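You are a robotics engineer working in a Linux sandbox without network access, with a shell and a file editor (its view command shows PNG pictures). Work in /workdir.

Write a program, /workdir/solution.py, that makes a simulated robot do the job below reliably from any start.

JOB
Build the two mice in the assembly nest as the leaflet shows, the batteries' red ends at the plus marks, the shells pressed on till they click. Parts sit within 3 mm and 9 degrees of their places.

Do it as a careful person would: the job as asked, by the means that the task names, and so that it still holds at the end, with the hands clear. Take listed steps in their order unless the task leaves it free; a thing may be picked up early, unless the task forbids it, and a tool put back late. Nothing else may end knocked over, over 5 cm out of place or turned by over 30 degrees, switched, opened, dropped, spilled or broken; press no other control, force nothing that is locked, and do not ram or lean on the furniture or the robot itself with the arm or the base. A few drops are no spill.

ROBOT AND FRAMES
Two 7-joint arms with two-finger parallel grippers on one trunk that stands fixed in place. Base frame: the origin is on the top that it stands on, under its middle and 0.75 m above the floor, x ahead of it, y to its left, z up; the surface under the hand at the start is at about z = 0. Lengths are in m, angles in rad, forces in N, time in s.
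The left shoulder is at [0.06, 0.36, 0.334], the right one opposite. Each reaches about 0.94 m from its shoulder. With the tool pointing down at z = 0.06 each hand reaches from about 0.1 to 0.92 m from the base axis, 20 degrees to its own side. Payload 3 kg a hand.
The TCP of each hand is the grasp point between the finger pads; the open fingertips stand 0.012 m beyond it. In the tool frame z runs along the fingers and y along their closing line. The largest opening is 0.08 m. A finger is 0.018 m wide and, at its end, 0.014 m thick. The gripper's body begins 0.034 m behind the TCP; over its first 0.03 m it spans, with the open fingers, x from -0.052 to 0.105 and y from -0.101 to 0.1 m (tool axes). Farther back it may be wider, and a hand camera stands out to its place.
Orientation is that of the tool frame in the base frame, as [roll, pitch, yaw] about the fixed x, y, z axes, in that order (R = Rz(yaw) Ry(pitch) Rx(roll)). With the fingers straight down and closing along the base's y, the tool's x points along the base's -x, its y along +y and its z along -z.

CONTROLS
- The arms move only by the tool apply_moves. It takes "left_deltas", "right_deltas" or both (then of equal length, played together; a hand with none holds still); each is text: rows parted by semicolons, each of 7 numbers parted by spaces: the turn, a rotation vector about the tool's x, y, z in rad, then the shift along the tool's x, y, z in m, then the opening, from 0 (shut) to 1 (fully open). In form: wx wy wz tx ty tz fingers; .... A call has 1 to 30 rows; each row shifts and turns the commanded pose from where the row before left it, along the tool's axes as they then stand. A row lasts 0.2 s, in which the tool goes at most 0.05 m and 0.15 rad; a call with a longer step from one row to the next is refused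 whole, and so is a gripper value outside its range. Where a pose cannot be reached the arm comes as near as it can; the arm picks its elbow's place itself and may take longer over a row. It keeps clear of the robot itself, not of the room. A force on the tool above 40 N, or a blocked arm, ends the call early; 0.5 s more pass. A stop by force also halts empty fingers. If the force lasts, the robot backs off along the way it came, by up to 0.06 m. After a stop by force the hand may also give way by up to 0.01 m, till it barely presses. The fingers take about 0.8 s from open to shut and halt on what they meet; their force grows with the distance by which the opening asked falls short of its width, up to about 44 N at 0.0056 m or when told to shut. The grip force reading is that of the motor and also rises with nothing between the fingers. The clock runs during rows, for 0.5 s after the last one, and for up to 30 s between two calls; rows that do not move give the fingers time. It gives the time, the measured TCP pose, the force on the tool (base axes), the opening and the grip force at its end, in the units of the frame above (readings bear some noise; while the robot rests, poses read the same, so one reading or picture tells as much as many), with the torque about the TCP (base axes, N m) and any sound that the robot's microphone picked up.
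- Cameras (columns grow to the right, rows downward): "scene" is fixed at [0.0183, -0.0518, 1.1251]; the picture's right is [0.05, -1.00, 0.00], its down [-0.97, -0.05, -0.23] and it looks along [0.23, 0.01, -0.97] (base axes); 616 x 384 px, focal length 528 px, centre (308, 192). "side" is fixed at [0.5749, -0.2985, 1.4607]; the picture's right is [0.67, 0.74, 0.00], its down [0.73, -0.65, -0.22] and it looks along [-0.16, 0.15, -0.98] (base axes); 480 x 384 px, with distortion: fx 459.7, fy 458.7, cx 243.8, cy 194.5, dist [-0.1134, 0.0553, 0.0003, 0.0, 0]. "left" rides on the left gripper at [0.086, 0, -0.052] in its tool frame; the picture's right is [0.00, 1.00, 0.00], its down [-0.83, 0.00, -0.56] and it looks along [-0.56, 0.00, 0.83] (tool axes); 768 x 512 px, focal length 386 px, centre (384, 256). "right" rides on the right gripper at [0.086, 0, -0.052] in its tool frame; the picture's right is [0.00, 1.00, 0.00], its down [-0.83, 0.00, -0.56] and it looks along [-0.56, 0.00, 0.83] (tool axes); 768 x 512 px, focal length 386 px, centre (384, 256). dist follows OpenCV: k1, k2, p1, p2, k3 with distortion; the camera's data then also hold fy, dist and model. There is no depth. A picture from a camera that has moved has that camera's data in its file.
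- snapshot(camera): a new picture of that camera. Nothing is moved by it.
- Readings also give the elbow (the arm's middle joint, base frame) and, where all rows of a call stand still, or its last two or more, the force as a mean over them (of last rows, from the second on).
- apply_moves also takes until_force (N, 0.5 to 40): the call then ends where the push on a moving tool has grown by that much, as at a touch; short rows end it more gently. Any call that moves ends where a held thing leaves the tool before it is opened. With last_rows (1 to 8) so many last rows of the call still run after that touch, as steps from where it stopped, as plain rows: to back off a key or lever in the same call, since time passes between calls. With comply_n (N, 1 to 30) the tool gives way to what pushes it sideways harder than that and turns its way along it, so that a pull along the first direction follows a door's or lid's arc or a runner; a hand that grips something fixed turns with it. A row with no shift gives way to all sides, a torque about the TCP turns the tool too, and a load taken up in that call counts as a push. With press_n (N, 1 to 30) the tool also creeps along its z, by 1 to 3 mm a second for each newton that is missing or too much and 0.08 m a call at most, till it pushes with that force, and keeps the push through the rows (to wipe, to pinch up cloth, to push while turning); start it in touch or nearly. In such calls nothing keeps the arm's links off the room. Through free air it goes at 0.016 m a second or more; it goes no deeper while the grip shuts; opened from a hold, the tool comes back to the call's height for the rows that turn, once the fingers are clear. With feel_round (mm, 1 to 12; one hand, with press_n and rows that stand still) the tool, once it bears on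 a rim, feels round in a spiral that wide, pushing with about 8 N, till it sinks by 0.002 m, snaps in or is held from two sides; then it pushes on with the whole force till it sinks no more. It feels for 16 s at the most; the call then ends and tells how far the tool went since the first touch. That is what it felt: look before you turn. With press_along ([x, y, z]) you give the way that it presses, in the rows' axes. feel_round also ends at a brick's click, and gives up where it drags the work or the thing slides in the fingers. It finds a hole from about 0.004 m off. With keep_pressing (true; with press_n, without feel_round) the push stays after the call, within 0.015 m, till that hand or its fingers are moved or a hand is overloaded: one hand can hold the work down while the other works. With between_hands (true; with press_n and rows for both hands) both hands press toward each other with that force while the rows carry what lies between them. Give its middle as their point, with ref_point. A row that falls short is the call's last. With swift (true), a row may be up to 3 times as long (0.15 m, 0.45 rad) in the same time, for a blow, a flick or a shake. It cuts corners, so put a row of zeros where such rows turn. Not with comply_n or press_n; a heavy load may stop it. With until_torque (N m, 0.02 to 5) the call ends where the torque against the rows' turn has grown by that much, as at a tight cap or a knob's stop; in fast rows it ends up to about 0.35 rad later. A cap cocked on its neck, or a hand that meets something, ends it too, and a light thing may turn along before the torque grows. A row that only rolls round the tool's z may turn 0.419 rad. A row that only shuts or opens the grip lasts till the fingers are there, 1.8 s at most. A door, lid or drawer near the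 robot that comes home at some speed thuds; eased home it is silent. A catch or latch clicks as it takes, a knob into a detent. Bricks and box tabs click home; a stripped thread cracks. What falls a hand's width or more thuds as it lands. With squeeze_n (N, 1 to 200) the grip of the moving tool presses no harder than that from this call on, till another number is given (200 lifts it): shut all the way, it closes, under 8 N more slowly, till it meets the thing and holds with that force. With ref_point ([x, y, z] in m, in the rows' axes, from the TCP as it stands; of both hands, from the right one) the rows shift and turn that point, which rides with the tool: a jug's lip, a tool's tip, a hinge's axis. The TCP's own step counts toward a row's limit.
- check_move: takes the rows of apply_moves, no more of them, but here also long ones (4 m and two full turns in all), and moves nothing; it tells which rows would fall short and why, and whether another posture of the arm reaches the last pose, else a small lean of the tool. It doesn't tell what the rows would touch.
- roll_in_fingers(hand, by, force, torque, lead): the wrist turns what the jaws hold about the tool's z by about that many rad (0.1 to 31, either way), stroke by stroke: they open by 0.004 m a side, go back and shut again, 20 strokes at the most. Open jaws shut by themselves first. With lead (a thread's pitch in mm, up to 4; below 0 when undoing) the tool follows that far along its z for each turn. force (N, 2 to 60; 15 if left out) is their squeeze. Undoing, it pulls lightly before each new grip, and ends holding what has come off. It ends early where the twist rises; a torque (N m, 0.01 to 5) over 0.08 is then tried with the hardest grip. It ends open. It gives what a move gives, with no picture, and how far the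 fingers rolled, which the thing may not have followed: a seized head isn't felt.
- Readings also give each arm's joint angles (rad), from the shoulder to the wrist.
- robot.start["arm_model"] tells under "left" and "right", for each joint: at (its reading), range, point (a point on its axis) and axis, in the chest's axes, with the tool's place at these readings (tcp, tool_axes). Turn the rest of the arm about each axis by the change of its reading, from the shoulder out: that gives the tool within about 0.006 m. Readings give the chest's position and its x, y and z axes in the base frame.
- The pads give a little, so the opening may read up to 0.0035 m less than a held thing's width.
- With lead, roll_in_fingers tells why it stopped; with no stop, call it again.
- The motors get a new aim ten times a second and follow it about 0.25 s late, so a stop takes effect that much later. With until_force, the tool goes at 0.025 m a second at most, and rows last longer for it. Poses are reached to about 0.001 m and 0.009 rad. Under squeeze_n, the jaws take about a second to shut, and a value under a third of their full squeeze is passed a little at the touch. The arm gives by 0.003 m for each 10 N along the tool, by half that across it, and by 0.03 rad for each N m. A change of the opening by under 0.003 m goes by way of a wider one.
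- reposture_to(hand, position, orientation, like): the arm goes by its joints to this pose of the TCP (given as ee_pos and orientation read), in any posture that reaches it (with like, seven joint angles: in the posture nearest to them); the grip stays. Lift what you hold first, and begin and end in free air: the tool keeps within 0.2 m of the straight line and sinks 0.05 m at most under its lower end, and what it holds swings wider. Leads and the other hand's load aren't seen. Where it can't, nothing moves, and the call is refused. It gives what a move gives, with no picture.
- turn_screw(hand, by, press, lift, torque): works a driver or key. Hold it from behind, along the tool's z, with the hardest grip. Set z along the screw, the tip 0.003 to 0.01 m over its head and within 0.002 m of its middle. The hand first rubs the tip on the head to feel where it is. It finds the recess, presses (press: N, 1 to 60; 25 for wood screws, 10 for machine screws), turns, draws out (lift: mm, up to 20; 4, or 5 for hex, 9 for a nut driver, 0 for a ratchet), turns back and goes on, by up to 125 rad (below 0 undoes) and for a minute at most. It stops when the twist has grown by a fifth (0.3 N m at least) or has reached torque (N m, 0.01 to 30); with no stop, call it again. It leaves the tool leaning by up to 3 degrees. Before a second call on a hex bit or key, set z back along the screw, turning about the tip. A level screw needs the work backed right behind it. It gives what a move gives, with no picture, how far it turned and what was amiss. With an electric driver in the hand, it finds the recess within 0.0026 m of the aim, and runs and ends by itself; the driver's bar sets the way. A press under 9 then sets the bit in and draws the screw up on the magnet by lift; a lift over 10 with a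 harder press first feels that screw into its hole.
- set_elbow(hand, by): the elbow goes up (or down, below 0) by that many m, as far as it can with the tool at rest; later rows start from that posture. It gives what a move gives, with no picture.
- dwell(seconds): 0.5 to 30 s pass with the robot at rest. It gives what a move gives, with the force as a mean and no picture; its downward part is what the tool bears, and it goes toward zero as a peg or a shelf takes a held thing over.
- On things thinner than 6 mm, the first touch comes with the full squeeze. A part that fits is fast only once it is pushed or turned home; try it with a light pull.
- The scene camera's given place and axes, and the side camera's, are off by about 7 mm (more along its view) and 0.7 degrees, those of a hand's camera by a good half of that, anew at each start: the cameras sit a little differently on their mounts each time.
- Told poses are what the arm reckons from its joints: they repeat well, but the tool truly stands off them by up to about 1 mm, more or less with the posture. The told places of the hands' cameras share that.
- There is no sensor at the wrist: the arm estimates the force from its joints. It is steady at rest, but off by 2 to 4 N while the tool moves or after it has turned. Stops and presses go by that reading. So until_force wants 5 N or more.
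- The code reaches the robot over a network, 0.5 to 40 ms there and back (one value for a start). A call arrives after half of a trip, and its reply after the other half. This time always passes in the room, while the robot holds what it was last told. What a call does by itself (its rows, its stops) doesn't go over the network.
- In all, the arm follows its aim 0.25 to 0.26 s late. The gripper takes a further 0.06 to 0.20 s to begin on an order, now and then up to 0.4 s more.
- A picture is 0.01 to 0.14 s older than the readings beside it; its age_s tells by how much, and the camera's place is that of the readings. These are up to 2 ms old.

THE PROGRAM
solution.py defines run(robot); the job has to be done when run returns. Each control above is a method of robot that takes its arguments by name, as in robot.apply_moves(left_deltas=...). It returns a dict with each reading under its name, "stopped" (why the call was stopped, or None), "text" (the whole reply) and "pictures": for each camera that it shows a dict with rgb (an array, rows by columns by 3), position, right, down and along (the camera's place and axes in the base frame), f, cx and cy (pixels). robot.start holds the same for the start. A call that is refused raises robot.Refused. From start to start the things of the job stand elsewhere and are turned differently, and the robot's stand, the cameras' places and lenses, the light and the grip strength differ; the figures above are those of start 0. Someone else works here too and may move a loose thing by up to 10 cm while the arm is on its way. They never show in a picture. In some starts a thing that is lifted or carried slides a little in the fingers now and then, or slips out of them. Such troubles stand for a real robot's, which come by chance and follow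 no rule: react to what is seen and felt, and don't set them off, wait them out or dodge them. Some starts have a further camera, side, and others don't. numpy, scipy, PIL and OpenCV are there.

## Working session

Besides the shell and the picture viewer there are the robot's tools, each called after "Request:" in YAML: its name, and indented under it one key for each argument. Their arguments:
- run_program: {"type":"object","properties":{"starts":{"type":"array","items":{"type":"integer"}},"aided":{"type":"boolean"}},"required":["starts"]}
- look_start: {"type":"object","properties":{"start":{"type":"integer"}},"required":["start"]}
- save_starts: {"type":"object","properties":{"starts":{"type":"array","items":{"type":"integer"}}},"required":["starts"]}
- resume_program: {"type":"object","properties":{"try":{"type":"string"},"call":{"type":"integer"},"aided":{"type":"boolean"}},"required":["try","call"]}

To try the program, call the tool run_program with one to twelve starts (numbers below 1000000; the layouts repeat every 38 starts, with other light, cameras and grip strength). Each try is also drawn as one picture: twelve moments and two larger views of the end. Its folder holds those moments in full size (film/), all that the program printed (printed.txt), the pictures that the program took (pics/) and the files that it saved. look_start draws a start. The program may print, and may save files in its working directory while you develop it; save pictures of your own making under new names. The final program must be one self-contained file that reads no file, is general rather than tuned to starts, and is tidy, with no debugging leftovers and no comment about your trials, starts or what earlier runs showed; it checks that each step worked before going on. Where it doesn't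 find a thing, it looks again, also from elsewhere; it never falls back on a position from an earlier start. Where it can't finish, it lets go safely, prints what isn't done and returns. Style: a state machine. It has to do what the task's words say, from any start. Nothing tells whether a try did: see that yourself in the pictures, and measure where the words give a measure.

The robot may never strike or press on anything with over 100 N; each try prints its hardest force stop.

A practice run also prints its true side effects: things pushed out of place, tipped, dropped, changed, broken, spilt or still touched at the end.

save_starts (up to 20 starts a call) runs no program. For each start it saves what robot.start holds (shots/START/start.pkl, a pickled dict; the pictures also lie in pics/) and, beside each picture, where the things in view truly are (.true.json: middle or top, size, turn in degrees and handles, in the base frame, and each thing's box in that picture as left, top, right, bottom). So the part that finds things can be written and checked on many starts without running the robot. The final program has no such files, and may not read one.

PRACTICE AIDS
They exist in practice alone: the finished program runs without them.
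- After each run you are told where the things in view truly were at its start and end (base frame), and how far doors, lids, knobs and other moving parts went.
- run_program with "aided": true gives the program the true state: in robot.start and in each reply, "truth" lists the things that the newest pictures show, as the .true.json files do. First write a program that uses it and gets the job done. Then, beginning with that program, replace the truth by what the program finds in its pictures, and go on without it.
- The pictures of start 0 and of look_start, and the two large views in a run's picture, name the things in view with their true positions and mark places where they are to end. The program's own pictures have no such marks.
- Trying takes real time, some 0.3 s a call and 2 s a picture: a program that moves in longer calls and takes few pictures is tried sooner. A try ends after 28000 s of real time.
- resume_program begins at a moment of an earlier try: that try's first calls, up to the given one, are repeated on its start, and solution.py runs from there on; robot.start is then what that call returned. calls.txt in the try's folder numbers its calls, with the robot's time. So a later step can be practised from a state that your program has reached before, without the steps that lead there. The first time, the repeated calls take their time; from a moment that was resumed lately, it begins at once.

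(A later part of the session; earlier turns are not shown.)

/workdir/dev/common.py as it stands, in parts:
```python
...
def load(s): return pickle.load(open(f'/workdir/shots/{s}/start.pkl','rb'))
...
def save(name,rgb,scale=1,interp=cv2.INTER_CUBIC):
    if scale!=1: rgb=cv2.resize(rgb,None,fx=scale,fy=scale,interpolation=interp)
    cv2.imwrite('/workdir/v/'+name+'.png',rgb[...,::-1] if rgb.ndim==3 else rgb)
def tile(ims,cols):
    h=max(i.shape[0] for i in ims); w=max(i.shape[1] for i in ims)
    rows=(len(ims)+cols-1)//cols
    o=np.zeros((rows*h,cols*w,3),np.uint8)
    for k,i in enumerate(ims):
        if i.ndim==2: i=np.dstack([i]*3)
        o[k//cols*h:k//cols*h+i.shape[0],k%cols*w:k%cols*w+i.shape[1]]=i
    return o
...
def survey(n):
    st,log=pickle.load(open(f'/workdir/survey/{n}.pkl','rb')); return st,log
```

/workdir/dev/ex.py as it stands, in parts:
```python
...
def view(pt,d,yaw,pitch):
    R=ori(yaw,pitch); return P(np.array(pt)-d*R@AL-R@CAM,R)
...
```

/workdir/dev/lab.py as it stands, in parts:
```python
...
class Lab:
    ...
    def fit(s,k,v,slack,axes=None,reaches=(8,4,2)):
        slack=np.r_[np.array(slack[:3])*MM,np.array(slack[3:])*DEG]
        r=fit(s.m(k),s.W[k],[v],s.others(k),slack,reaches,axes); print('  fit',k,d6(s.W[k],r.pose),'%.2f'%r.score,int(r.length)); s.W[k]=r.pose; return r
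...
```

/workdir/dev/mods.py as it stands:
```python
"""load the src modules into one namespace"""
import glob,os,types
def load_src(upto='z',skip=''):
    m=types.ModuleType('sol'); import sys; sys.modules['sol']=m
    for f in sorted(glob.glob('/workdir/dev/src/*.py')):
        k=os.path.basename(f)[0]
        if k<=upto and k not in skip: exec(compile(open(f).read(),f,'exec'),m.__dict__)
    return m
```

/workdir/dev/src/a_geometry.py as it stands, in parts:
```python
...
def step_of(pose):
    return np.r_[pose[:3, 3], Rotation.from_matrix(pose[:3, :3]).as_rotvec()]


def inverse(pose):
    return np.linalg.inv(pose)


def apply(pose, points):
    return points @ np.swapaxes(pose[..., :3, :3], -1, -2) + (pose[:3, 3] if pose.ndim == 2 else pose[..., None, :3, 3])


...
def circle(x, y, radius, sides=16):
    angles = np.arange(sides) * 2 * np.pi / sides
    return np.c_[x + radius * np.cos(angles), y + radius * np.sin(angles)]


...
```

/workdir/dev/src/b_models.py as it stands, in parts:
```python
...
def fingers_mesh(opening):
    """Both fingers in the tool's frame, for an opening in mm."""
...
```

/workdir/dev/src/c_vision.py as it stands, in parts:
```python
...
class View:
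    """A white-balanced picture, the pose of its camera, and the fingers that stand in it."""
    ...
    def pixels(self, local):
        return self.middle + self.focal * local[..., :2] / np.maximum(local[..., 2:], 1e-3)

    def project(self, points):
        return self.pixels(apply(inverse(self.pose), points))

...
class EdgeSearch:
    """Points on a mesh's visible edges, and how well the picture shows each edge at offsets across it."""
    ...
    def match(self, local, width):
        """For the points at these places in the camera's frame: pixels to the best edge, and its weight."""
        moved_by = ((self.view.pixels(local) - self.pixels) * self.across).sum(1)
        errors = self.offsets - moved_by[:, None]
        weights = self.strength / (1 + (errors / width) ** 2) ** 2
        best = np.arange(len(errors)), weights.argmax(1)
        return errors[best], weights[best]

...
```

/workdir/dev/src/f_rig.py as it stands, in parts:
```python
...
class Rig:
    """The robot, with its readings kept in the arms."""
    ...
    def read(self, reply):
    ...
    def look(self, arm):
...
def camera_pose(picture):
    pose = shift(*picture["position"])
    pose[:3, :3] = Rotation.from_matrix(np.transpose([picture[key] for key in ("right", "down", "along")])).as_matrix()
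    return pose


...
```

View /workdir/v/sv.png

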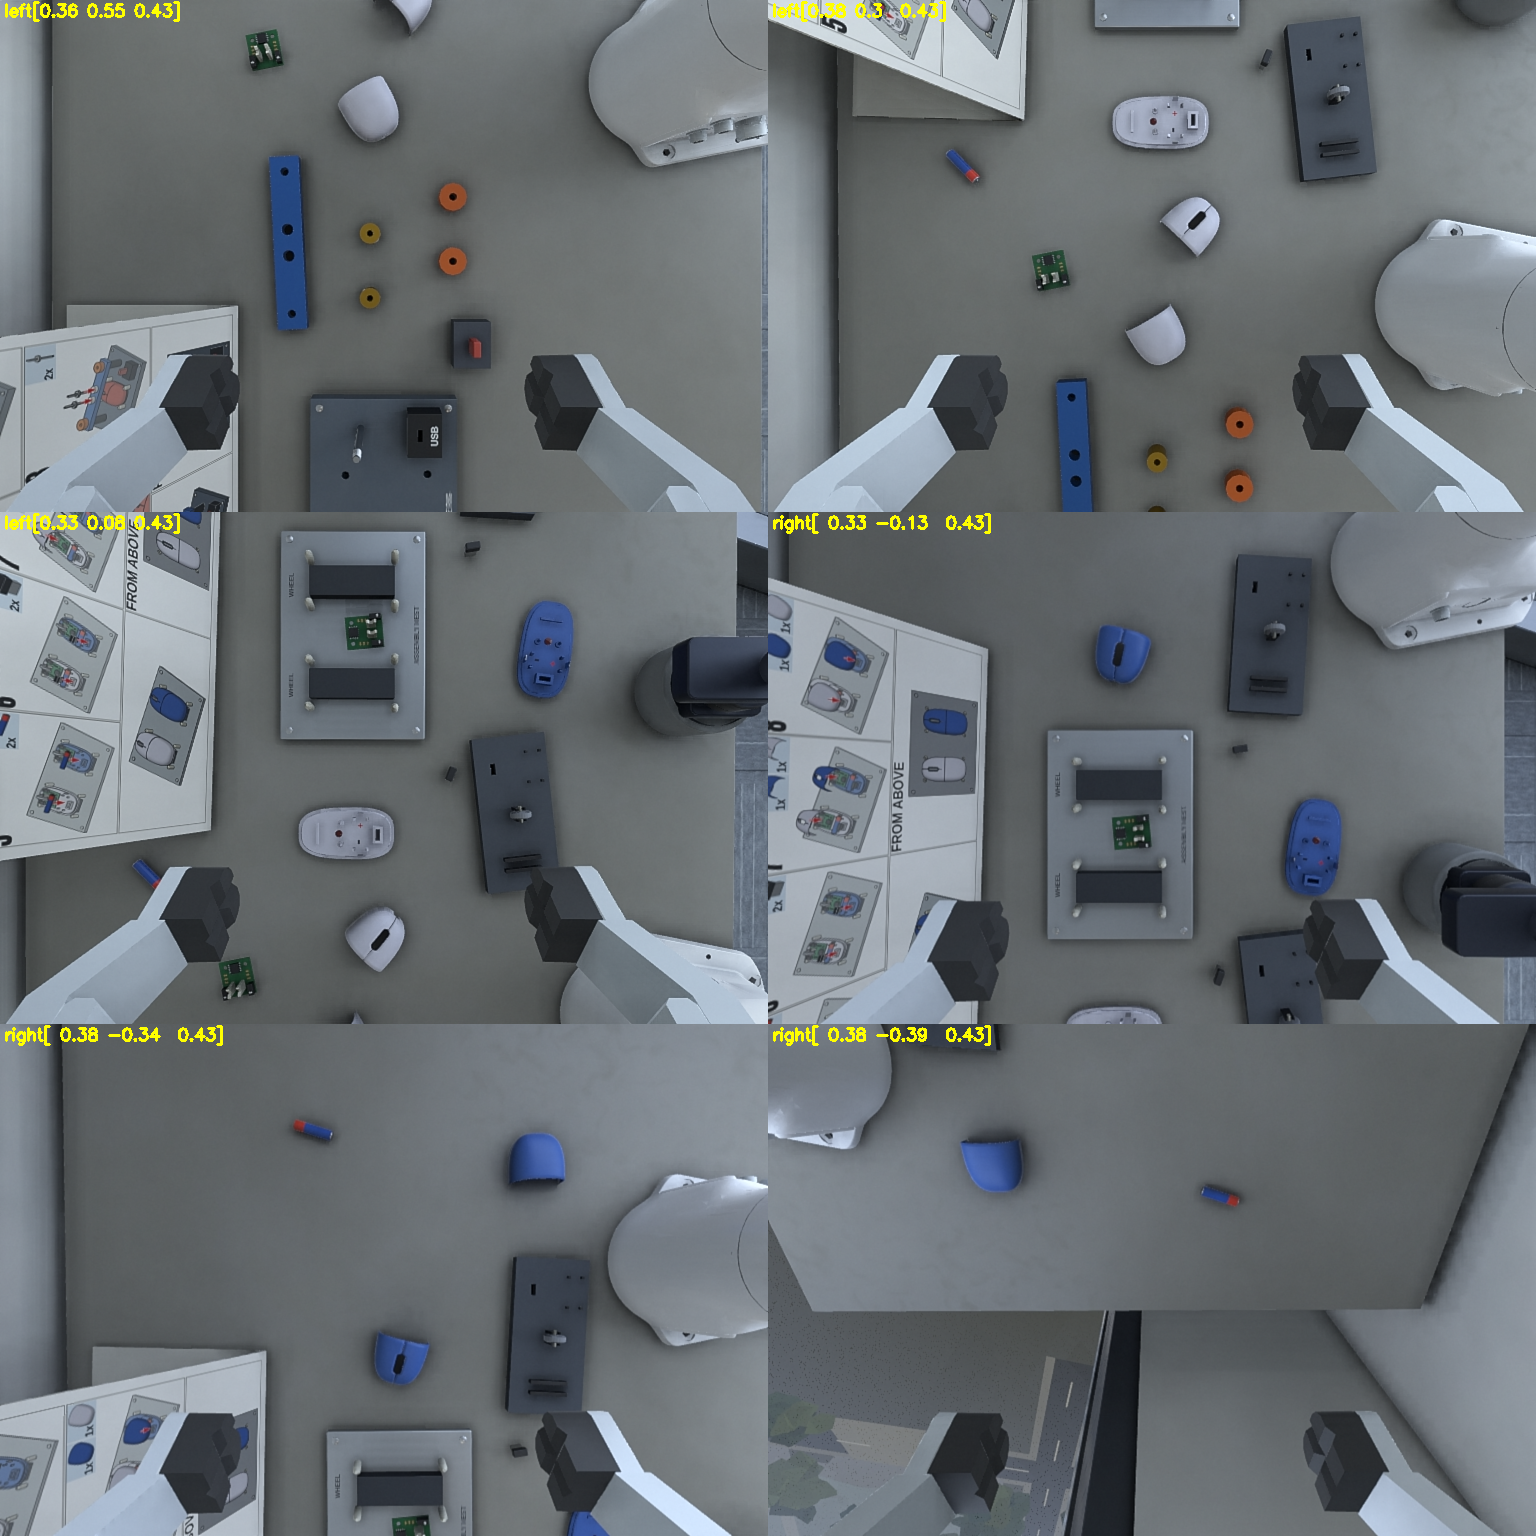

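Request:
run_program:
  starts: [1,2,3,4,5,6,7,8,9,10,11,12]
  aided: true

```text
start 1: the program ran to its end; ended at 23 s after 19 calls; force stops 0; side effects: none; picture: runs/015_start1/film.png
truly, at the start (base frame, m): white mouse base middle [0.431, 0.248, 0.008], turned -75.0 degrees; circuit board middle [0.25, 0.345, 0.022], turned 163.0 degrees; scroll wheel middle [0.228, 0.265, 0.026], turned -116.0 degrees; red-tipped battery middle [0.507, 0.361, 0.005], turned -24.0 degrees; small receiver middle [0.312, 0.501, 0.009], turned 120.0 degrees; blue mouse base middle [0.224, -0.009, 0.008], turned 68.0 degrees; circuit board middle [0.269, 0.004, 0.021], turned 64.0 degrees; scroll wheel middle [0.408, -0.213, 0.026], turned -92.0 degrees; red-tipped battery middle [0.499, -0.358, 0.005], turned -83.0 degrees; small receiver middle [0.476, 0.143, 0.009], turned 115.0 degrees; white button shell middle [0.407, 0.359, 0.015], turned -82.0 degrees; white battery cover middle [0.37, 0.492, 0.015], turned -102.0 degrees; blue button shell middle [0.559, -0.181, 0.015], turned -60.0 degrees; blue battery cover middle [0.142, -0.207, 0.015], turned 171.0 degrees; leaflet middle [0.619, 0.09, 0.133], turned -90.0 degrees; parts holder middle [0.408, -0.213, 0.014], turned -92.0 degrees
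truly, at the end (base frame, m): white mouse base middle [0.431, 0.248, 0.008], turned -75.0 degrees; circuit board middle [0.25, 0.345, 0.022], turned 163.0 degrees; scroll wheel middle [0.228, 0.265, 0.026], turned -116.0 degrees; red-tipped battery middle [0.507, 0.361, 0.005], turned -24.0 degrees; small receiver middle [0.312, 0.501, 0.009], turned 120.0 degrees; blue mouse base middle [0.224, -0.009, 0.008], turned 68.0 degrees; circuit board middle [0.269, 0.004, 0.021], turned 64.0 degrees; scroll wheel middle [0.408, -0.213, 0.026], turned -92.0 degrees; red-tipped battery middle [0.499, -0.358, 0.005], turned -83.0 degrees; small receiver middle [0.476, 0.143, 0.009], turned 115.0 degrees; white button shell middle [0.407, 0.359, 0.015], turned -82.0 degrees; white battery cover middle [0.37, 0.492, 0.015], turned -102.0 degrees; blue button shell middle [0.559, -0.181, 0.015], turned -60.0 degrees; blue battery cover middle [0.142, -0.207, 0.015], turned 171.0 degrees; parts holder middle [0.408, -0.213, 0.014], turned -92.0 degrees
joint err 0.05065052005265913
t 20

start 2: the program ran to its end; ended at 25 s after 20 calls; force stops 0; side effects: none; picture: runs/015_start2/film.png
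truly, at the start (base frame, m): white mouse base middle [0.443, 0.104, 0.008], turned -101.0 degrees; circuit board middle [0.283, 0.299, 0.022], turned -153.0 degrees; scroll wheel middle [0.271, 0.216, 0.026], turned -90.0 degrees; red-tipped battery middle [0.486, 0.32, 0.005], turned -136.0 degrees; small receiver middle [0.07, 0.164, 0.009], turned 98.0 degrees; blue mouse base middle [0.213, -0.048, 0.008], turned 3.0 degrees; circuit board middle [0.391, -0.254, 0.009], turned -109.0 degrees; scroll wheel middle [0.183, -0.231, 0.026], turned -90.0 degrees; red-tipped battery middle [0.307, -0.203, 0.005], turned -158.0 degrees; small receiver middle [0.281, -0.292, 0.009], turned -29.0 degrees; white button shell middle [0.502, 0.244, 0.015], turned -167.0 degrees; white battery cover middle [0.362, 0.227, 0.015], turned 75.0 degrees; blue button shell middle [0.435, -0.366, 0.015], turned -86.0 degrees; blue battery cover middle [0.448, -0.455, 0.015], turned 173.0 degrees; leaflet middle [0.619, -0.06, 0.133], turned -90.0 degrees; parts holder middle [0.182, -0.231, 0.014], turned -90.0 degrees
truly, at the end (base frame, m): white mouse base middle [0.443, 0.104, 0.008], turned -101.0 degrees; circuit board middle [0.283, 0.299, 0.022], turned -153.0 degrees; scroll wheel middle [0.271, 0.216, 0.026], turned -90.0 degrees; red-tipped battery middle [0.486, 0.32, 0.005], turned -136.0 degrees; small receiver middle [0.07, 0.164, 0.009], turned 98.0 degrees; blue mouse base middle [0.213, -0.048, 0.008], turned 3.0 degrees; circuit board middle [0.391, -0.254, 0.009], turned -109.0 degrees; scroll wheel middle [0.183, -0.231, 0.026], turned -90.0 degrees; red-tipped battery middle [0.307, -0.203, 0.005], turned -158.0 degrees; small receiver middle [0.281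, -0.292, 0.009], turned -29.0 degrees; white button shell middle [0.502, 0.244, 0.015], turned -167.0 degrees; white battery cover middle [0.362, 0.227, 0.015], turned 75.0 degrees; blue button shell middle [0.435, -0.366, 0.015], turned -86.0 degrees; blue battery cover middle [0.448, -0.455, 0.015], turned 173.0 degrees
t 24

start 3: the program ran to its end; ended at 25 s after 20 calls; force stops 0; side effects: none; picture: runs/015_start3/film.png
truly, at the start (base frame, m): white mouse base middle [0.556, 0.427, 0.008], turned -169.0 degrees; circuit board middle [0.16, 0.238, 0.009], turned -160.0 degrees; scroll wheel middle [0.274, 0.3, 0.026], turned -94.0 degrees; red-tipped battery middle [0.424, 0.38, 0.005], turned -14.0 degrees; small receiver middle [0.46, 0.292, 0.009], turned 175.0 degrees; blue mouse base middle [0.225, 0.007, 0.008], turned -4.0 degrees; circuit board middle [0.461, 0.004, 0.013], turned -103.0 degrees; scroll wheel middle [0.164, -0.184, 0.026], turned -67.0 degrees; red-tipped battery middle [0.383, -0.207, 0.005], turned 173.0 degrees; small receiver middle [0.308, -0.185, 0.009], turned -145.0 degrees; white button shell middle [0.2, 0.139, 0.015], turned 30.0 degrees; white battery cover middle [0.404, 0.218, 0.015], turned 100.0 degrees; blue button shell middle [0.454, -0.321, 0.015], turned -94.0 degrees; blue battery cover middle [0.464, -0.421, 0.015], turned 137.0 degrees; leaflet middle [0.619, 0.05, 0.133], turned -89.0 degrees; parts holder middle [0.274, 0.3, 0.014], turned -94.0 degrees
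truly, at the end (base frame, m): white mouse base middle [0.556, 0.427, 0.008], turned -169.0 degrees; circuit board middle [0.16, 0.238, 0.009], turned -160.0 degrees; scroll wheel middle [0.274, 0.3, 0.026], turned -94.0 degrees; red-tipped battery middle [0.424, 0.38, 0.005], turned -14.0 degrees; small receiver middle [0.46, 0.292, 0.009], turned 175.0 degrees; blue mouse base middle [0.225, 0.007, 0.008], turned -4.0 degrees; circuit board middle [0.461, 0.004, 0.013], turned -103.0 degrees; scroll wheel middle [0.164, -0.184, 0.026], turned -67.0 degrees; red-tipped battery middle [0.383, -0.207, 0.005], turned 173.0 degrees; small receiver middle [0.308, -0.185, 0.009], turned -145.0 degrees; white button shell middle [0.2, 0.139, 0.015], turned 30.0 degrees; white battery cover middle [0.404, 0.218, 0.015], turned 100.0 degrees; blue button shell middle [0.454, -0.321, 0.015], turned -94.0 degrees; blue battery cover middle [0.464, -0.421, 0.015], turned 137.0 degrees
t 24

start 4: the program ran to its end; ended at 25 s after 21 calls; force stops 0; side effects: none; picture: runs/015_start4/film.png
truly, at the start (base frame, m): white mouse base middle [0.194, 0.053, 0.008], turned 101.0 degrees; circuit board middle [0.359, 0.151, 0.017], turned 49.0 degrees; scroll wheel middle [0.282, 0.395, 0.026], turned -84.0 degrees; red-tipped battery middle [0.442, 0.342, 0.005], turned -8.0 degrees; small receiver middle [0.364, 0.368, 0.009], turned 179.0 degrees; blue mouse base middle [0.141, -0.151, 0.008], turned -51.0 degrees; circuit board middle [0.347, -0.203, 0.009], turned 10.0 degrees; scroll wheel middle [0.28, -0.105, 0.026], turned -90.0 degrees; red-tipped battery middle [0.299, -0.248, 0.005], turned 175.0 degrees; small receiver middle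 [0.388, -0.263, 0.009], turned 112.0 degrees; white button shell middle [0.506, 0.456, 0.015], turned -54.0 degrees; white battery cover middle [0.314, 0.583, 0.015], turned 104.0 degrees; blue button shell middle [0.399, -0.075, 0.015], turned 27.0 degrees; blue battery cover middle [0.622, -0.156, 0.015], turned -138.0 degrees; leaflet middle [0.587, 0.155, 0.133], turned -91.0 degrees; parts holder middle [0.28, -0.105, 0.014], turned -90.0 degrees
truly, at the end (base frame, m): white mouse base middle [0.194, 0.053, 0.008], turned 101.0 degrees; circuit board middle [0.359, 0.151, 0.017], turned 49.0 degrees; scroll wheel middle [0.282, 0.395, 0.026], turned -84.0 degrees; red-tipped battery middle [0.442, 0.342, 0.005], turned -8.0 degrees; small receiver middle [0.364, 0.368, 0.009], turned 179.0 degrees; blue mouse base middle [0.141, -0.151, 0.008], turned -51.0 degrees; circuit board middle [0.347, -0.203, 0.009], turned 10.0 degrees; scroll wheel middle [0.28, -0.105, 0.026], turned -90.0 degrees; red-tipped battery middle [0.299, -0.248, 0.005], turned 175.0 degrees; small receiver middle [0.388, -0.263, 0.009], turned 112.0 degrees; white button shell middle [0.506, 0.456, 0.015], turned -54.0 degrees; white battery cover middle [0.314, 0.583, 0.015], turned 104.0 degrees; blue button shell middle [0.399, -0.075, 0.015], turned 27.0 degrees; blue battery cover middle [0.622, -0.156, 0.015], turned -138.0 degrees
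joint err 0.051248606468950686
t 25

start 5: the program ran to its end; ended at 23 s after 20 calls; force stops 0; side effects: none; picture: runs/015_start5/film.png
truly, at the start (base frame, m): white mouse base middle [0.086, 0.177, 0.008], turned -174.0 degrees; circuit board middle [0.225, 0.288, 0.015], turned 14.0 degrees; scroll wheel middle [0.284, 0.36, 0.026], turned -92.0 degrees; red-tipped battery middle [0.488, 0.14, 0.005], turned -99.0 degrees; small receiver middle [0.468, 0.369, 0.009], turned -34.0 degrees; blue mouse base middle [0.191, 0.089, 0.008], turned -32.0 degrees; circuit board middle [0.174, -0.012, 0.009], turned -17.0 degrees; scroll wheel middle [0.297, -0.096, 0.026], turned -86.0 degrees; red-tipped battery middle [0.196, -0.221, 0.005], turned 78.0 degrees; small receiver middle [0.457, -0.022, 0.009], turned -31.0 degrees; white button shell middle [0.425, 0.292, 0.015], turned 23.0 degrees; white battery cover middle [0.342, 0.567, 0.015], turned 30.0 degrees; blue button shell middle [0.436, -0.08, 0.015], turned 24.0 degrees; blue battery cover middle [0.392, -0.201, 0.015], turned -94.0 degrees; leaflet middle [0.619, 0.14, 0.133], turned -90.0 degrees; parts holder middle [0.284, 0.36, 0.014], turned -92.0 degrees
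truly, at the end (base frame, m): white mouse base middle [0.086, 0.177, 0.008], turned -174.0 degrees; circuit board middle [0.225, 0.288, 0.015], turned 14.0 degrees; scroll wheel middle [0.284, 0.36, 0.026], turned -92.0 degrees; red-tipped battery middle [0.488, 0.14, 0.005], turned -99.0 degrees; small receiver middle [0.468, 0.369, 0.009], turned -34.0 degrees; blue mouse base middle [0.191, 0.089, 0.008], turned -32.0 degrees; circuit board middle [0.174, -0.012, 0.009], turned -17.0 degrees; scroll wheel middle [0.297, -0.096, 0.026], turned -86.0 degrees; red-tipped battery middle [0.196, -0.221, 0.005], turned 78.0 degrees; small receiver middle [0.457, -0.022, 0.009], turned -31.0 degrees; white button shell middle [0.425, 0.292, 0.015], turned 23.0 degrees; white battery cover middle [0.342, 0.567, 0.015], turned 30.0 degrees; blue button shell middle [0.436, -0.08, 0.015], turned 24.0 degrees; blue battery cover middle [0.392, -0.201, 0.015], turned -94.0 degrees
t 21

start 6: the program ran to its end; ended at 23 s after 20 calls; force stops 0; side effects: none; picture: runs/015_start6/film.png
truly, at the start (base frame, m): white mouse base middle [0.374, 0.257, 0.008], turned -78.0 degrees; circuit board middle [0.168, 0.143, 0.009], turned 43.0 degrees; scroll wheel middle [0.232, 0.273, 0.026], turned -94.0 degrees; red-tipped battery middle [0.388, 0.056, 0.013], turned -130.0 degrees; small receiver middle [0.403, 0.404, 0.009], turned -131.0 degrees; blue mouse base middle [0.197, -0.18, 0.008], turned -52.0 degrees; circuit board middle [0.287, 0.134, 0.017], turned -128.0 degrees; scroll wheel middle [0.328, -0.242, 0.026], turned -83.0 degrees; red-tipped battery middle [0.397, -0.426, 0.005], turned 143.0 degrees; small receiver middle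 [0.443, -0.305, 0.009], turned 126.0 degrees; white button shell middle [0.338, 0.363, 0.015], turned 172.0 degrees; white battery cover middle [0.504, 0.376, 0.015], turned 101.0 degrees; blue button shell middle [0.23, 0.007, 0.015], turned -169.0 degrees; blue battery cover middle [0.465, -0.23, 0.015], turned -170.0 degrees; leaflet middle [0.604, 0.073, 0.133], turned -93.0 degrees; parts holder middle [0.232, 0.273, 0.014], turned -94.0 degrees
truly, at the end (base frame, m): white mouse base middle [0.374, 0.257, 0.008], turned -78.0 degrees; circuit board middle [0.168, 0.143, 0.009], turned 43.0 degrees; scroll wheel middle [0.232, 0.273, 0.026], turned -94.0 degrees; red-tipped battery middle [0.388, 0.056, 0.013], turned -130.0 degrees; small receiver middle [0.403, 0.404, 0.009], turned -131.0 degrees; blue mouse base middle [0.197, -0.18, 0.008], turned -52.0 degrees; circuit board middle [0.287, 0.134, 0.017], turned -128.0 degrees; scroll wheel middle [0.328, -0.242, 0.026], turned -83.0 degrees; red-tipped battery middle [0.397, -0.426, 0.005], turned 143.0 degrees; small receiver middle [0.443, -0.305, 0.009], turned 126.0 degrees; white button shell middle [0.338, 0.363, 0.015], turned 172.0 degrees; white battery cover middle [0.504, 0.376, 0.015], turned 101.0 degrees; blue button shell middle [0.23, 0.007, 0.015], turned -169.0 degrees; blue battery cover middle [0.465, -0.23, 0.015], turned -170.0 degrees; parts holder middle [0.328, -0.242, 0.014], turned -83.0 degrees
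joint err 0.050549568267653444
t 22

start 7: the program ran to its end; ended at 26 s after 20 calls; force stops 0; side effects: none; picture: runs/015_start7/film.png
truly, at the start (base frame, m): white mouse base middle [0.422, -0.202, 0.008], turned -114.0 degrees; circuit board middle [0.306, -0.162, 0.021], turned -63.0 degrees; scroll wheel middle [0.28, -0.115, 0.026], turned -90.0 degrees; red-tipped battery middle [0.398, -0.359, 0.013], turned 79.0 degrees; small receiver middle [0.13, -0.198, 0.009], turned 90.0 degrees; blue mouse base middle [0.409, -0.632, 0.008], turned -156.0 degrees; circuit board middle [0.226, -0.628, 0.016], turned -162.0 degrees; scroll wheel middle [0.283, -0.604, 0.026], turned -89.0 degrees; red-tipped battery middle [0.279, -0.795, 0.005], turned 141.0 degrees; small receiver middle [0.302, -0.732, 0.009], turned 7.0 degrees; white button shell middle [0.377, -0.046, 0.015], turned -63.0 degrees; white battery cover middle [0.447, 0.043, 0.015], turned -173.0 degrees; blue button shell middle [0.55, -0.738, 0.015], turned -9.0 degrees; blue battery cover middle [0.122, -0.673, 0.015], turned 149.0 degrees; parts holder middle [0.283, -0.604, 0.014], turned -89.0 degrees; leaflet middle [0.616, -0.364, 0.133], turned -91.0 degrees
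truly, at the end (base frame, m): white mouse base middle [0.422, -0.202, 0.008], turned -114.0 degrees; circuit board middle [0.306, -0.162, 0.021], turned -63.0 degrees; scroll wheel middle [0.28, -0.115, 0.026], turned -90.0 degrees; red-tipped battery middle [0.398, -0.359, 0.013], turned 79.0 degrees; small receiver middle [0.13, -0.198, 0.009], turned 90.0 degrees; blue mouse base middle [0.409, -0.632, 0.008], turned -156.0 degrees; circuit board middle [0.226, -0.628, 0.016], turned -162.0 degrees; scroll wheel middle [0.283, -0.604, 0.026], turned -89.0 degrees; red-tipped battery middle [0.279, -0.795, 0.005], turned 141.0 degrees; small receiver middle [0.302, -0.732, 0.009], turned 7.0 degrees; white button shell middle [0.377, -0.046, 0.015], turned -63.0 degrees; white battery cover middle [0.447, 0.043, 0.015], turned -173.0 degrees; blue button shell middle [0.55, -0.738, 0.015], turned -9.0 degrees; blue battery cover middle [0.122, -0.673, 0.015], turned 149.0 degrees; leaflet middle [0.616, -0.364, 0.133], turned -91.0 degrees; parts holder middle [0.283, -0.604, 0.014], turned -89.0 degrees
t 24

start 8: the program ran to its end; ended at 25 s after 21 calls; force stops 0; side effects: none; picture: runs/015_start8/film.png
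truly, at the start (base frame, m): white mouse base middle [0.357, 0.157, 0.008], turned -73.0 degrees; circuit board middle [0.192, 0.096, 0.009], turned 51.0 degrees; scroll wheel middle [0.21, 0.252, 0.026], turned -71.0 degrees; red-tipped battery middle [0.312, 0.273, 0.005], turned 177.0 degrees; small receiver middle [0.109, -0.008, 0.009], turned 171.0 degrees; blue mouse base middle [0.408, -0.183, 0.008], turned 17.0 degrees; circuit board middle [0.181, -0.031, 0.009], turned -115.0 degrees; scroll wheel middle [0.295, -0.272, 0.026], turned -87.0 degrees; red-tipped battery middle [0.177, -0.081, 0.005], turned -62.0 degrees; small receiver middle [0.49, -0.045, 0.009], turned -141.0 degrees; white button shell middle [0.477, 0.223, 0.015], turned 176.0 degrees; white battery cover middle [0.411, 0.4, 0.015], turned -21.0 degrees; blue button shell middle [0.393, -0.312, 0.015], turned 143.0 degrees; blue battery cover middle [0.349, -0.443, 0.015], turned 84.0 degrees; leaflet middle [0.619, -0.01, 0.133], turned -90.0 degrees; parts holder middle [0.294, -0.272, 0.014], turned -87.0 degrees
truly, at the end (base frame, m): white mouse base middle [0.357, 0.157, 0.008], turned -73.0 degrees; circuit board middle [0.192, 0.096, 0.009], turned 51.0 degrees; scroll wheel middle [0.21, 0.252, 0.026], turned -71.0 degrees; red-tipped battery middle [0.312, 0.273, 0.005], turned 177.0 degrees; small receiver middle [0.109, -0.008, 0.009], turned 171.0 degrees; blue mouse base middle [0.408, -0.183, 0.008], turned 17.0 degrees; circuit board middle [0.181, -0.031, 0.009], turned -115.0 degrees; scroll wheel middle [0.295, -0.272, 0.026], turned -87.0 degrees; red-tipped battery middle [0.177, -0.081, 0.005], turned -62.0 degrees; small receiver middle [0.49, -0.045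, 0.009], turned -141.0 degrees; white button shell middle [0.477, 0.223, 0.015], turned 176.0 degrees; white battery cover middle [0.411, 0.4, 0.015], turned -21.0 degrees; blue button shell middle [0.393, -0.312, 0.015], turned 143.0 degrees; blue battery cover middle [0.349, -0.443, 0.015], turned 84.0 degrees; parts holder middle [0.294, -0.272, 0.014], turned -87.0 degrees
joint err 0.050804276958096195
t 23

start 9: the program ran to its end; ended at 23 s after 20 calls; force stops 0; side effects: none; picture: runs/015_start9/film.png
truly, at the start (base frame, m): white mouse base middle [0.303, 0.241, 0.008], turned -59.0 degrees; circuit board middle [0.276, 0.454, 0.009], turned -105.0 degrees; scroll wheel middle [0.148, 0.172, 0.026], turned -107.0 degrees; red-tipped battery middle [0.177, -0.119, 0.005], turned -41.0 degrees; small receiver middle [0.222, 0.051, 0.009], turned 123.0 degrees; blue mouse base middle [0.436, -0.142, 0.008], turned -75.0 degrees; circuit board middle [0.164, -0.189, 0.009], turned -146.0 degrees; scroll wheel middle [0.273, -0.201, 0.026], turned -93.0 degrees; red-tipped battery middle [0.385, -0.25, 0.005], turned -121.0 degrees; small receiver middle [0.286, -0.098, 0.004], turned -52.0 degrees; white button shell middle [0.517, 0.332, 0.015], turned 71.0 degrees; white battery cover middle [0.503, 0.433, 0.015], turned -179.0 degrees; blue button shell middle [0.464, -0.261, 0.015], turned 83.0 degrees; blue battery cover middle [0.218, -0.024, 0.015], turned 31.0 degrees; leaflet middle [0.608, -0.001, 0.133], turned -90.0 degrees; parts holder middle [0.273, -0.201, 0.014], turned -93.0 degrees
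truly, at the end (base frame, m): white mouse base middle [0.303, 0.241, 0.008], turned -59.0 degrees; circuit board middle [0.276, 0.454, 0.009], turned -105.0 degrees; scroll wheel middle [0.148, 0.172, 0.026], turned -107.0 degrees; red-tipped battery middle [0.177, -0.119, 0.005], turned -41.0 degrees; small receiver middle [0.222, 0.051, 0.009], turned 123.0 degrees; blue mouse base middle [0.436, -0.142, 0.008], turned -75.0 degrees; circuit board middle [0.164, -0.189, 0.009], turned -146.0 degrees; scroll wheel middle [0.273, -0.201, 0.026], turned -93.0 degrees; red-tipped battery middle [0.385, -0.25, 0.005], turned -121.0 degrees; small receiver middle [0.286, -0.098, 0.004], turned -52.0 degrees; white button shell middle [0.517, 0.332, 0.015], turned 71.0 degrees; white battery cover middle [0.503, 0.433, 0.015], turned -179.0 degrees; blue button shell middle [0.464, -0.261, 0.015], turned 83.0 degrees; blue battery cover middle [0.218, -0.024, 0.015], turned 31.0 degrees
t 20

start 10: the program ran to its end; ended at 24 s after 20 calls; force stops 0; side effects: none; picture: runs/015_start10/film.png
truly, at the start (base frame, m): white mouse base middle [0.4, 0.258, 0.008], turned -86.0 degrees; circuit board middle [0.196, 0.297, 0.009], turned 148.0 degrees; scroll wheel middle [0.28, 0.285, 0.026], turned -90.0 degrees; red-tipped battery middle [0.172, 0.022, 0.005], turned 38.0 degrees; small receiver middle [0.486, 0.169, 0.009], turned -128.0 degrees; blue mouse base middle [0.363, -0.108, 0.008], turned 97.0 degrees; circuit board middle [0.508, -0.24, 0.009], turned 102.0 degrees; scroll wheel middle [0.184, -0.126, 0.026], turned -117.0 degrees; red-tipped battery middle [0.174, -0.327, 0.005], turned 103.0 degrees; small receiver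 middle [0.223, 0.042, 0.009], turned 19.0 degrees; white button shell middle [0.397, 0.432, 0.015], turned -132.0 degrees; white battery cover middle [0.562, 0.354, 0.015], turned 40.0 degrees; blue button shell middle [0.423, -0.306, 0.015], turned -178.0 degrees; blue battery cover middle [0.253, -0.313, 0.015], turned -158.0 degrees; leaflet middle [0.617, 0.038, 0.133], turned -92.0 degrees; parts holder middle [0.184, -0.126, 0.014], turned -117.0 degrees
truly, at the end (base frame, m): white mouse base middle [0.4, 0.258, 0.008], turned -86.0 degrees; circuit board middle [0.196, 0.297, 0.009], turned 148.0 degrees; scroll wheel middle [0.28, 0.285, 0.026], turned -90.0 degrees; red-tipped battery middle [0.172, 0.022, 0.005], turned 38.0 degrees; small receiver middle [0.486, 0.169, 0.009], turned -128.0 degrees; blue mouse base middle [0.363, -0.108, 0.008], turned 97.0 degrees; circuit board middle [0.508, -0.24, 0.009], turned 102.0 degrees; scroll wheel middle [0.184, -0.126, 0.026], turned -117.0 degrees; red-tipped battery middle [0.174, -0.327, 0.005], turned 103.0 degrees; small receiver middle [0.223, 0.042, 0.009], turned 19.0 degrees; white button shell middle [0.397, 0.432, 0.015], turned -132.0 degrees; white battery cover middle [0.562, 0.354, 0.015], turned 40.0 degrees; blue button shell middle [0.423, -0.306, 0.015], turned -178.0 degrees; blue battery cover middle [0.253, -0.313, 0.015], turned -158.0 degrees
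t 21

start 11: the program ran to its end; ended at 23 s after 20 calls; force stops 0; side effects: none; picture: runs/015_start11/film.png
truly, at the start (base frame, m): white mouse base middle [0.228, -0.088, 0.008], turned 42.0 degrees; circuit board middle [0.169, 0.134, 0.009], turned 51.0 degrees; scroll wheel middle [0.275, 0.161, 0.026], turned -91.0 degrees; red-tipped battery middle [0.358, 0.184, 0.005], turned 40.0 degrees; small receiver middle [0.46, 0.09, 0.009], turned 156.0 degrees; blue mouse base middle [0.415, -0.282, 0.008], turned 178.0 degrees; circuit board middle [0.375, 0.013, 0.029], turned -34.0 degrees; scroll wheel middle [0.286, -0.299, 0.026], turned -85.0 degrees; red-tipped battery middle [0.508, -0.371, 0.005], turned -95.0 degrees; small receiver middle [0.36, -0.279, 0.009], turned 82.0 degrees; white button shell middle [0.394, 0.112, 0.015], turned -57.0 degrees; white battery cover middle [0.605, 0.305, 0.015], turned -75.0 degrees; blue button shell middle [0.12, -0.137, 0.015], turned 79.0 degrees; blue battery cover middle [0.531, -0.529, 0.015], turned -105.0 degrees; leaflet middle [0.612, -0.115, 0.133], turned -91.0 degrees; parts holder middle [0.285, -0.299, 0.014], turned -85.0 degrees
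truly, at the end (base frame, m): white mouse base middle [0.228, -0.088, 0.008], turned 42.0 degrees; circuit board middle [0.169, 0.134, 0.009], turned 51.0 degrees; scroll wheel middle [0.275, 0.161, 0.026], turned -91.0 degrees; red-tipped battery middle [0.358, 0.184, 0.005], turned 40.0 degrees; small receiver middle [0.46, 0.09, 0.009], turned 156.0 degrees; blue mouse base middle [0.415, -0.282, 0.008], turned 178.0 degrees; circuit board middle [0.375, 0.013, 0.029], turned -34.0 degrees; scroll wheel middle [0.286, -0.299, 0.026], turned -85.0 degrees; red-tipped battery middle [0.508, -0.371, 0.005], turned -95.0 degrees; small receiver middle [0.36, -0.279, 0.009], turned 82.0 degrees; white button shell middle [0.394, 0.112, 0.015], turned -57.0 degrees; white battery cover middle [0.605, 0.305, 0.015], turned -75.0 degrees; blue button shell middle [0.12, -0.137, 0.015], turned 79.0 degrees; blue battery cover middle [0.531, -0.529, 0.015], turned -105.0 degrees; parts holder middle [0.285, -0.299, 0.014], turned -85.0 degrees
joint err 0.0510190603177193
t 23

start 12: the program ran to its end; ended at 23 s after 20 calls; force stops 0; side effects: none; picture: runs/015_start12/film.png
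truly, at the start (base frame, m): white mouse base middle [0.412, 0.213, 0.008], turned -94.0 degrees; circuit board middle [0.146, 0.202, 0.015], turned -116.0 degrees; red-tipped battery middle [0.337, 0.048, 0.013], turned 107.0 degrees; blue mouse base middle [0.303, -0.189, 0.008], turned -105.0 degrees; circuit board middle [0.086, -0.101, 0.016], turned 49.0 degrees; red-tipped battery middle [0.305, -0.278, 0.005], turned 51.0 degrees; white button shell middle [0.411, 0.323, 0.015], turned -115.0 degrees; white battery cover middle [0.395, 0.426, 0.015], turned 69.0 degrees; blue button shell middle [0.429, -0.24, 0.015], turned -75.0 degrees; blue battery cover middle [0.453, -0.347, 0.015], turned 76.0 degrees; leaflet middle [0.6, -0.023, 0.133], turned -84.0 degrees
truly, at the end (base frame, m): white mouse base middle [0.412, 0.213, 0.008], turned -94.0 degrees; circuit board middle [0.146, 0.202, 0.015], turned -116.0 degrees; scroll wheel middle [0.206, 0.226, 0.026], turned -59.0 degrees; red-tipped battery middle [0.337, 0.048, 0.013], turned 107.0 degrees; small receiver middle [0.215, 0.038, 0.009], turned 65.0 degrees; blue mouse base middle [0.303, -0.189, 0.008], turned -105.0 degrees; circuit board middle [0.086, -0.101, 0.016], turned 49.0 degrees; scroll wheel middle [0.143, -0.116, 0.026], turned -83.0 degrees; red-tipped battery middle [0.305, -0.278, 0.005], turned 51.0 degrees; small receiver middle [0.238, -0.398, 0.009], turned -41.0 degrees; white button shell middle [0.411, 0.323, 0.015], turned -115.0 degrees; white battery cover middle [0.395, 0.426, 0.015], turned 69.0 degrees; blue button shell middle [0.429, -0.24, 0.015], turned -75.0 degrees; blue battery cover middle [0.453, -0.347, 0.015], turned 76.0 degrees
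t 23
```

```bash
cd /workdir/dev
cat > off.py <<'E'
"""offline access to surveys"""
import mods,pickle,os,cv2,time,sys,numpy as np
S=mods.load_src(os.environ.get('UPTO','z')); globals().update({k:v for k,v in S.__dict__.items() if not k.startswith('__')})
from common import tile,label,load,survey,save
np.set_printoptions(suppress=True,linewidth=200,precision=2)
def d6(a,b):
    s=step_of(inverse(a)@b); return np.r_[s[:3]/MM,s[3:]/DEG]
class Replay:
    Refused=KeyError
    def __init__(s,n): s.start,s.log=survey(n); s.k=0
    def snapshot(s,camera): s.k+=1; return s.log[s.k-1]
def draw(view,items,size=420,half=None,gamma=.7):
    es=[EdgeSearch(view,m,p,o+view.fingers,2) for m,p,o in items]; px=np.vstack([e.pixels for e in es]+[view.project(apply(items[0][1],items[0][0].points))])
    lo,hi=px.min(0),px.max(0); c=(lo+hi)/2; half=half or (hi-lo).max()/2+10; s=size/2/half
    M=np.array([[-s,0,(c[0]+half)*s],[0,-s,(c[1]+half)*s]])
    im=cv2.warpAffine(view.rgb,M,(size,size),flags=cv2.INTER_CUBIC); im=(255*np.clip(im/2.3,0,1)**gamma).astype(np.uint8)
    for e,(m,p,o) in zip(es,items):
        if len(e.points):
            w=e.match(apply(inverse(view.pose)@p,e.points),2.)[1]
            for q,k in zip(e.pixels@M[:,:2].T+M[:,2],w): cv2.circle(im,tuple((q*16).astype(int)),10,(0,255,0) if k>.3 else (255,0,0),-1,cv2.LINE_AA,4)
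    return im
NOM=np.eye(4); NOM[:3,:3]=Rotation.from_matrix(np.array([[0,-.828,-.5607],[1,0,0],[0,-.5607,.828]])).as_matrix(); NOM[:3,3]=[.086,0,-.052]
HT={'left':np.r_[.6e-3,3.89e-3,-3.6e-3,np.radians([-.12,-.053,.028])],'right':np.r_[-1.53e-3,-3.33e-3,-.4e-3,np.radians([-.049,.231,.216])]}
def truths(n):
    st,log=survey(n); T={}
    for r in [st]+log:
        for t in r['truth']:
            if 'centre' in t: T[(t['name'],tuple(t['centre']))]=t
    return list(T.values())
E
cat > t_cal.py <<'E'
from off import *
for n in range(13):
    rb=Replay(n); rig=Rig(rb); out=[]
    for a in rig.arms:
        told=[]; vs=[]
        for k in range(3):
            r=rb.log[rb.k]; rig.read(r); v=rig.look(a); told.append(d6(NOM,inverse(a.pose)@camera_pose(r['pictures'][a.name])))
            vs.append(View(v.rgb,(v.focal,*(v.middle+.5)),NOM,[]))
        t0=time.time()
        f=fit(fingers_mesh(80),np.eye(4),vs,[],[4e-3]*3+[.4*DEG]*3,(24,12,6,3,2))
        print(n,a.name,d6(NOM,inverse(f.pose)@NOM),'%.2f'%f.score,'f',v.focal,'told',np.mean(told,0) if n<2 else '', (np.r_[HT[a.name][:3]/MM,HT[a.name][3:]/DEG] if n==0 else ''))
E
python t_cal.py
```

```text
Traceback (most recent call last):
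  File "/workdir/dev/t_cal.py", line 7, in <module>
    r=rb.log[rb.k]; rig.read(r); v=rig.look(a); told.append(d6(NOM,inverse(a.pose)@camera_pose(r['pictures'][a.name])))
                    ~~~~~~~~^^^
  File "/workdir/dev/src/f_rig.py", line 24, in read
    arm.pose = shift(*reply[arm.name + "_ee_pos"])
                      ~~~~~^^^^^^^^^^^^^^^^^^^^^^
KeyError: 'left_ee_pos'
```

```bash
cd /workdir/dev; python - <<'E'
from off import *
st,log=survey(0)
print(log[0].keys(), log[0]['text'][:300]); print({k:v for k,v in log[0]['pictures']['left'].items() if k!='rgb'})
E
```

```text
dict_keys(['stopped', 'text', 'taken', 'truth', 'pictures']) taken
{'position': array([0.36, 0.55, 0.43]), 'right': array([-1., -0., -0.]), 'down': array([-0.,  1.,  0.]), 'along': array([ 0.,  0., -1.]), 'f': 385.6, 'cx': 384.0, 'cy': 256.0, 'age_s': 0.127}
```

```bash
cd /workdir/dev; ls ../runs/008_start0/pics | head -4; python - <<'E'
from off import *
import glob,json
for run in ('008','011'):
  V=pickle.load(open(f'/workdir/runs/{run}_start0/views.pkl','rb'))
  J=[json.load(open(f)) for f in sorted(glob.glob(f'/workdir/runs/{run}_start0/pics/*.json')) if '000_' not in f and 'true' not in f]
  print(len(V),len(J))
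  for v,j in list(zip(V,J[-len(V):]))[:14]:
    C=camera_pose(j); T=C@inverse(NOM); d=d6(v[3],T); print(v[0].ljust(14),v[3][:3,3],d, 'world',v[3][:3,:3]@d[:3])
E
```

```text
000_left.json
000_left.png
000_right.json
000_right.png
19 19
pre board2     [ 0.34 -0.06  0.07] [ 1.03  0.78  0.71  0.06 -0.03 -0.05] world [-1.09  0.68 -0.72]
held board2    [ 0.34 -0.06  0.11] [ 1.08  0.9   0.17  0.08 -0.1  -0.03] world [-1.15  0.8  -0.17]
after board2   [ 0.43 -0.37  0.06] [-0.63 -0.45  0.41 -0.06 -0.16 -0.  ] world [-0.63  0.45 -0.41]
pre wbase      [0.37 0.16 0.06] [ 1.36  0.37 -0.26 -0.   -0.04  0.01] world [-1.36  0.37  0.26]
held wbase     [0.37 0.16 0.11] [ 1.32  0.38 -0.2   0.07  0.03 -0.02] world [-1.32  0.38  0.2 ]
hover wbase    [ 0.36 -0.01  0.06] [ 1.29  0.26 -0.12  0.02 -0.05  0.02] world [-1.29  0.25  0.11]
after wbase    [ 0.36 -0.01  0.07] [ 1.51  0.27 -0.36 -0.02 -0.01 -0.02] world [-1.52  0.26  0.32]
pre board1     [0.49 0.33 0.07] [-0.34  0.97 -0.13 -0.02 -0.04 -0.02] world [-1.02  0.14  0.13]
held board1    [0.49 0.33 0.11] [-0.58  1.13 -0.33 -0.07 -0.04 -0.03] world [-1.22  0.34  0.33]
hover board1   [ 0.39 -0.    0.07] [ 1.08  0.38 -0.47  0.07  0.02 -0.01] world [-1.08  0.38  0.47]
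after board1   [ 0.39 -0.01  0.09] [ 1.61  0.69 -0.21  0.02 -0.06 -0.02] world [-1.62  0.69  0.22]
pre wheel1     [0.19 0.14 0.09] [ 0.94  0.98  0.53  0.01  0.   -0.08] world [-1.04  0.87 -0.53]
held wheel1    [0.19 0.13 0.11] [ 0.93  0.89  0.47  0.   -0.04 -0.08] world [-1.02  0.79 -0.47]
hover wheel1   [ 0.39 -0.01  0.08] [ 1.12  0.98  0.41  0.05  0.02 -0.01] world [-1.13  0.97 -0.41]
10 10
pre rx1        [0.26 0.09 0.07] [ 1.18  0.28  0.49  0.04 -0.01 -0.04] world [-1.    0.69 -0.49]
held rx1       [0.26 0.09 0.11] [ 1.49  0.49  0.5   0.05  0.   -0.05] world [-1.21  1.   -0.5 ]
hover rx1      [ 0.33 -0.    0.06] [ 1.22  0.77  0.38  0.05  0.07 -0.06] world [-1.24  0.77 -0.35]
again rx1      [ 0.33 -0.    0.06] [ 1.01  0.7   0.56 -0.01 -0.12 -0.07] world [-1.03  0.69 -0.53]
in rx1         [ 0.33 -0.01  0.05] [ 0.79  0.87  0.59  0.08  0.   -0.05] world [-0.81  0.88 -0.55]
after rx1      [ 0.33 -0.01  0.08] [ 1.    0.93  0.63  0.1   0.02 -0.03] world [-1.03  0.93 -0.58]
pre wshell     [0.34 0.28 0.06] [ 0.4   1.16  0.55 -0.08 -0.05 -0.05] world [-1.11  0.52 -0.55]
held wshell    [0.34 0.28 0.11] [ 0.36  0.97  0.6  -0.1  -0.02 -0.06] world [-0.95  0.42 -0.6 ]
hover wshell   [ 0.37 -0.    0.07] [-0.64 -0.69  0.15  0.02 -0.17 -0.02] world [-0.65  0.69 -0.15]
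after wshell   [ 0.37 -0.    0.07] [-0.36 -0.53  0.36  0.05 -0.21 -0.09] world [-0.37  0.52 -0.36]
```

```bash
cd /workdir/dev; cat >> off.py <<'E'
def replay_views(n,rig=None):
    rb=Replay(n); rig=Rig(rb); V=[]
    for r in rb.log:
        (k,p),=r['pictures'].items(); a=rig.arms[k=='right']; a.pose=camera_pose(p)@inverse(NOM); a.mount=NOM; a.width=.08
        V.append((a,a.pose,rig.look(a)))
    return rig,V
E
cat > t_cal.py <<'E'
from off import *
ims=[]
for n in range(13):
    rig,V=replay_views(n)
    for a in rig.arms:
        vs=[View(v.rgb,(v.focal,*(v.middle+.5)),NOM,[]) for b,p,v in V if b is a]
        t0=time.time()
        f=fit(fingers_mesh(80),np.eye(4),vs,[],[4e-3]*3+[.4*DEG]*3,(24,12,6,3,2))
        print(n,a.name.ljust(5),d6(NOM,inverse(f.pose)@NOM),'%.2f'%f.score,'f',vs[0].focal, (np.r_[HT[a.name][:3]/MM,HT[a.name][3:]/DEG] if n==0 else ''),'%.1f'%(time.time()-t0))
        if n<2: ims.append(draw(vs[1],[(fingers_mesh(80),f.pose,[])],size=1000)[300:720])
save('a',tile(ims,1))
E
python t_cal.py
```

```text
0 left  [ 0.86  4.77 -3.88  0.15 -0.13  0.06] 0.73 f 385.6 [ 0.6   3.89 -3.6  -0.12 -0.05  0.03] 0.1
0 right [-1.21 -2.65 -0.55  0.17  0.07  0.19] 0.62 f 385.6 [-1.53 -3.33 -0.4  -0.05  0.23  0.22] 0.1
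1 left  [3.84 0.33 2.33 0.18 0.08 0.24] 0.74 f 385.6  0.1
1 right [-1.56  3.45 -4.05 -0.16 -0.04  0.16] 0.68 f 385.6  0.1
2 left  [-2.99  2.38 -1.05 -0.   -0.23 -0.2 ] 0.74 f 385.6  0.1
2 right [ 0.5  -0.91  8.64 -0.12 -0.43 -0.13] 0.55 f 385.6  0.1
3 left  [ 0.48  5.3  -6.49 -0.2  -0.24 -0.28] 0.79 f 385.6  0.1
3 right [ 0.89 -0.29 -3.18  0.39 -0.19  0.02] 0.66 f 385.6  0.1
4 left  [-0.06 -2.23  0.99  0.37  0.1  -0.23] 0.68 f 385.6  0.1
4 right [ 4.55  0.17  2.66  0.47 -0.17  0.1 ] 0.59 f 385.6  0.1
5 left  [-0.46  0.07 -2.07  0.25 -0.29 -0.55] 0.72 f 385.6  0.1
5 right [ 1.21  1.15  4.31  0.16 -0.13  0.26] 0.62 f 385.6  0.1
6 left  [ 1.9  -0.06 -3.9  -0.18  0.15  0.01] 0.74 f 385.6  0.1
6 right [ 0.41  2.96  7.55 -0.07 -0.1   0.06] 0.64 f 385.6  0.1
7 left  [-2.99 -1.85  3.51 -0.16  0.54 -0.31] 0.24 f 385.6  0.1
7 right [ 1.04  1.07  5.21  0.46 -0.05  0.05] 0.64 f 385.6  0.1
8 left  [-0.33 -3.12 -0.33 -0.02  0.34  1.04] 0.18 f 385.6  0.1
8 right [-0.2   3.99 -0.53  0.51 -0.36 -0.38] 0.60 f 385.6  0.1
9 left  [ 1.02 -0.84  8.54  0.32  0.15 -0.05] 0.65 f 385.6  0.1
9 right [-1.75  5.2  -2.08  0.16 -0.4   0.36] 0.67 f 385.6  0.1
10 left  [ 2.78 -0.75  1.76 -0.04 -0.07  0.16] 0.18 f 385.6  0.1
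10 right [ 3.07 -0.55 -0.46  0.07 -0.02  0.12] 0.60 f 385.6  0.1
11 left  [-0.98  1.17 -2.54 -0.07  0.16 -0.13] 0.76 f 385.6  0.1
11 right [ 0.54 -1.14  3.14  0.03 -0.3   0.16] 0.67 f 385.6  0.1
12 left  [-1.11 -2.33  2.57  0.04 -0.36 -0.39] 0.71 f 385.6  0.1
12 right [-0.73  4.03 -2.46  0.13  0.01  0.41] 0.62 f 385.6  0.1
```

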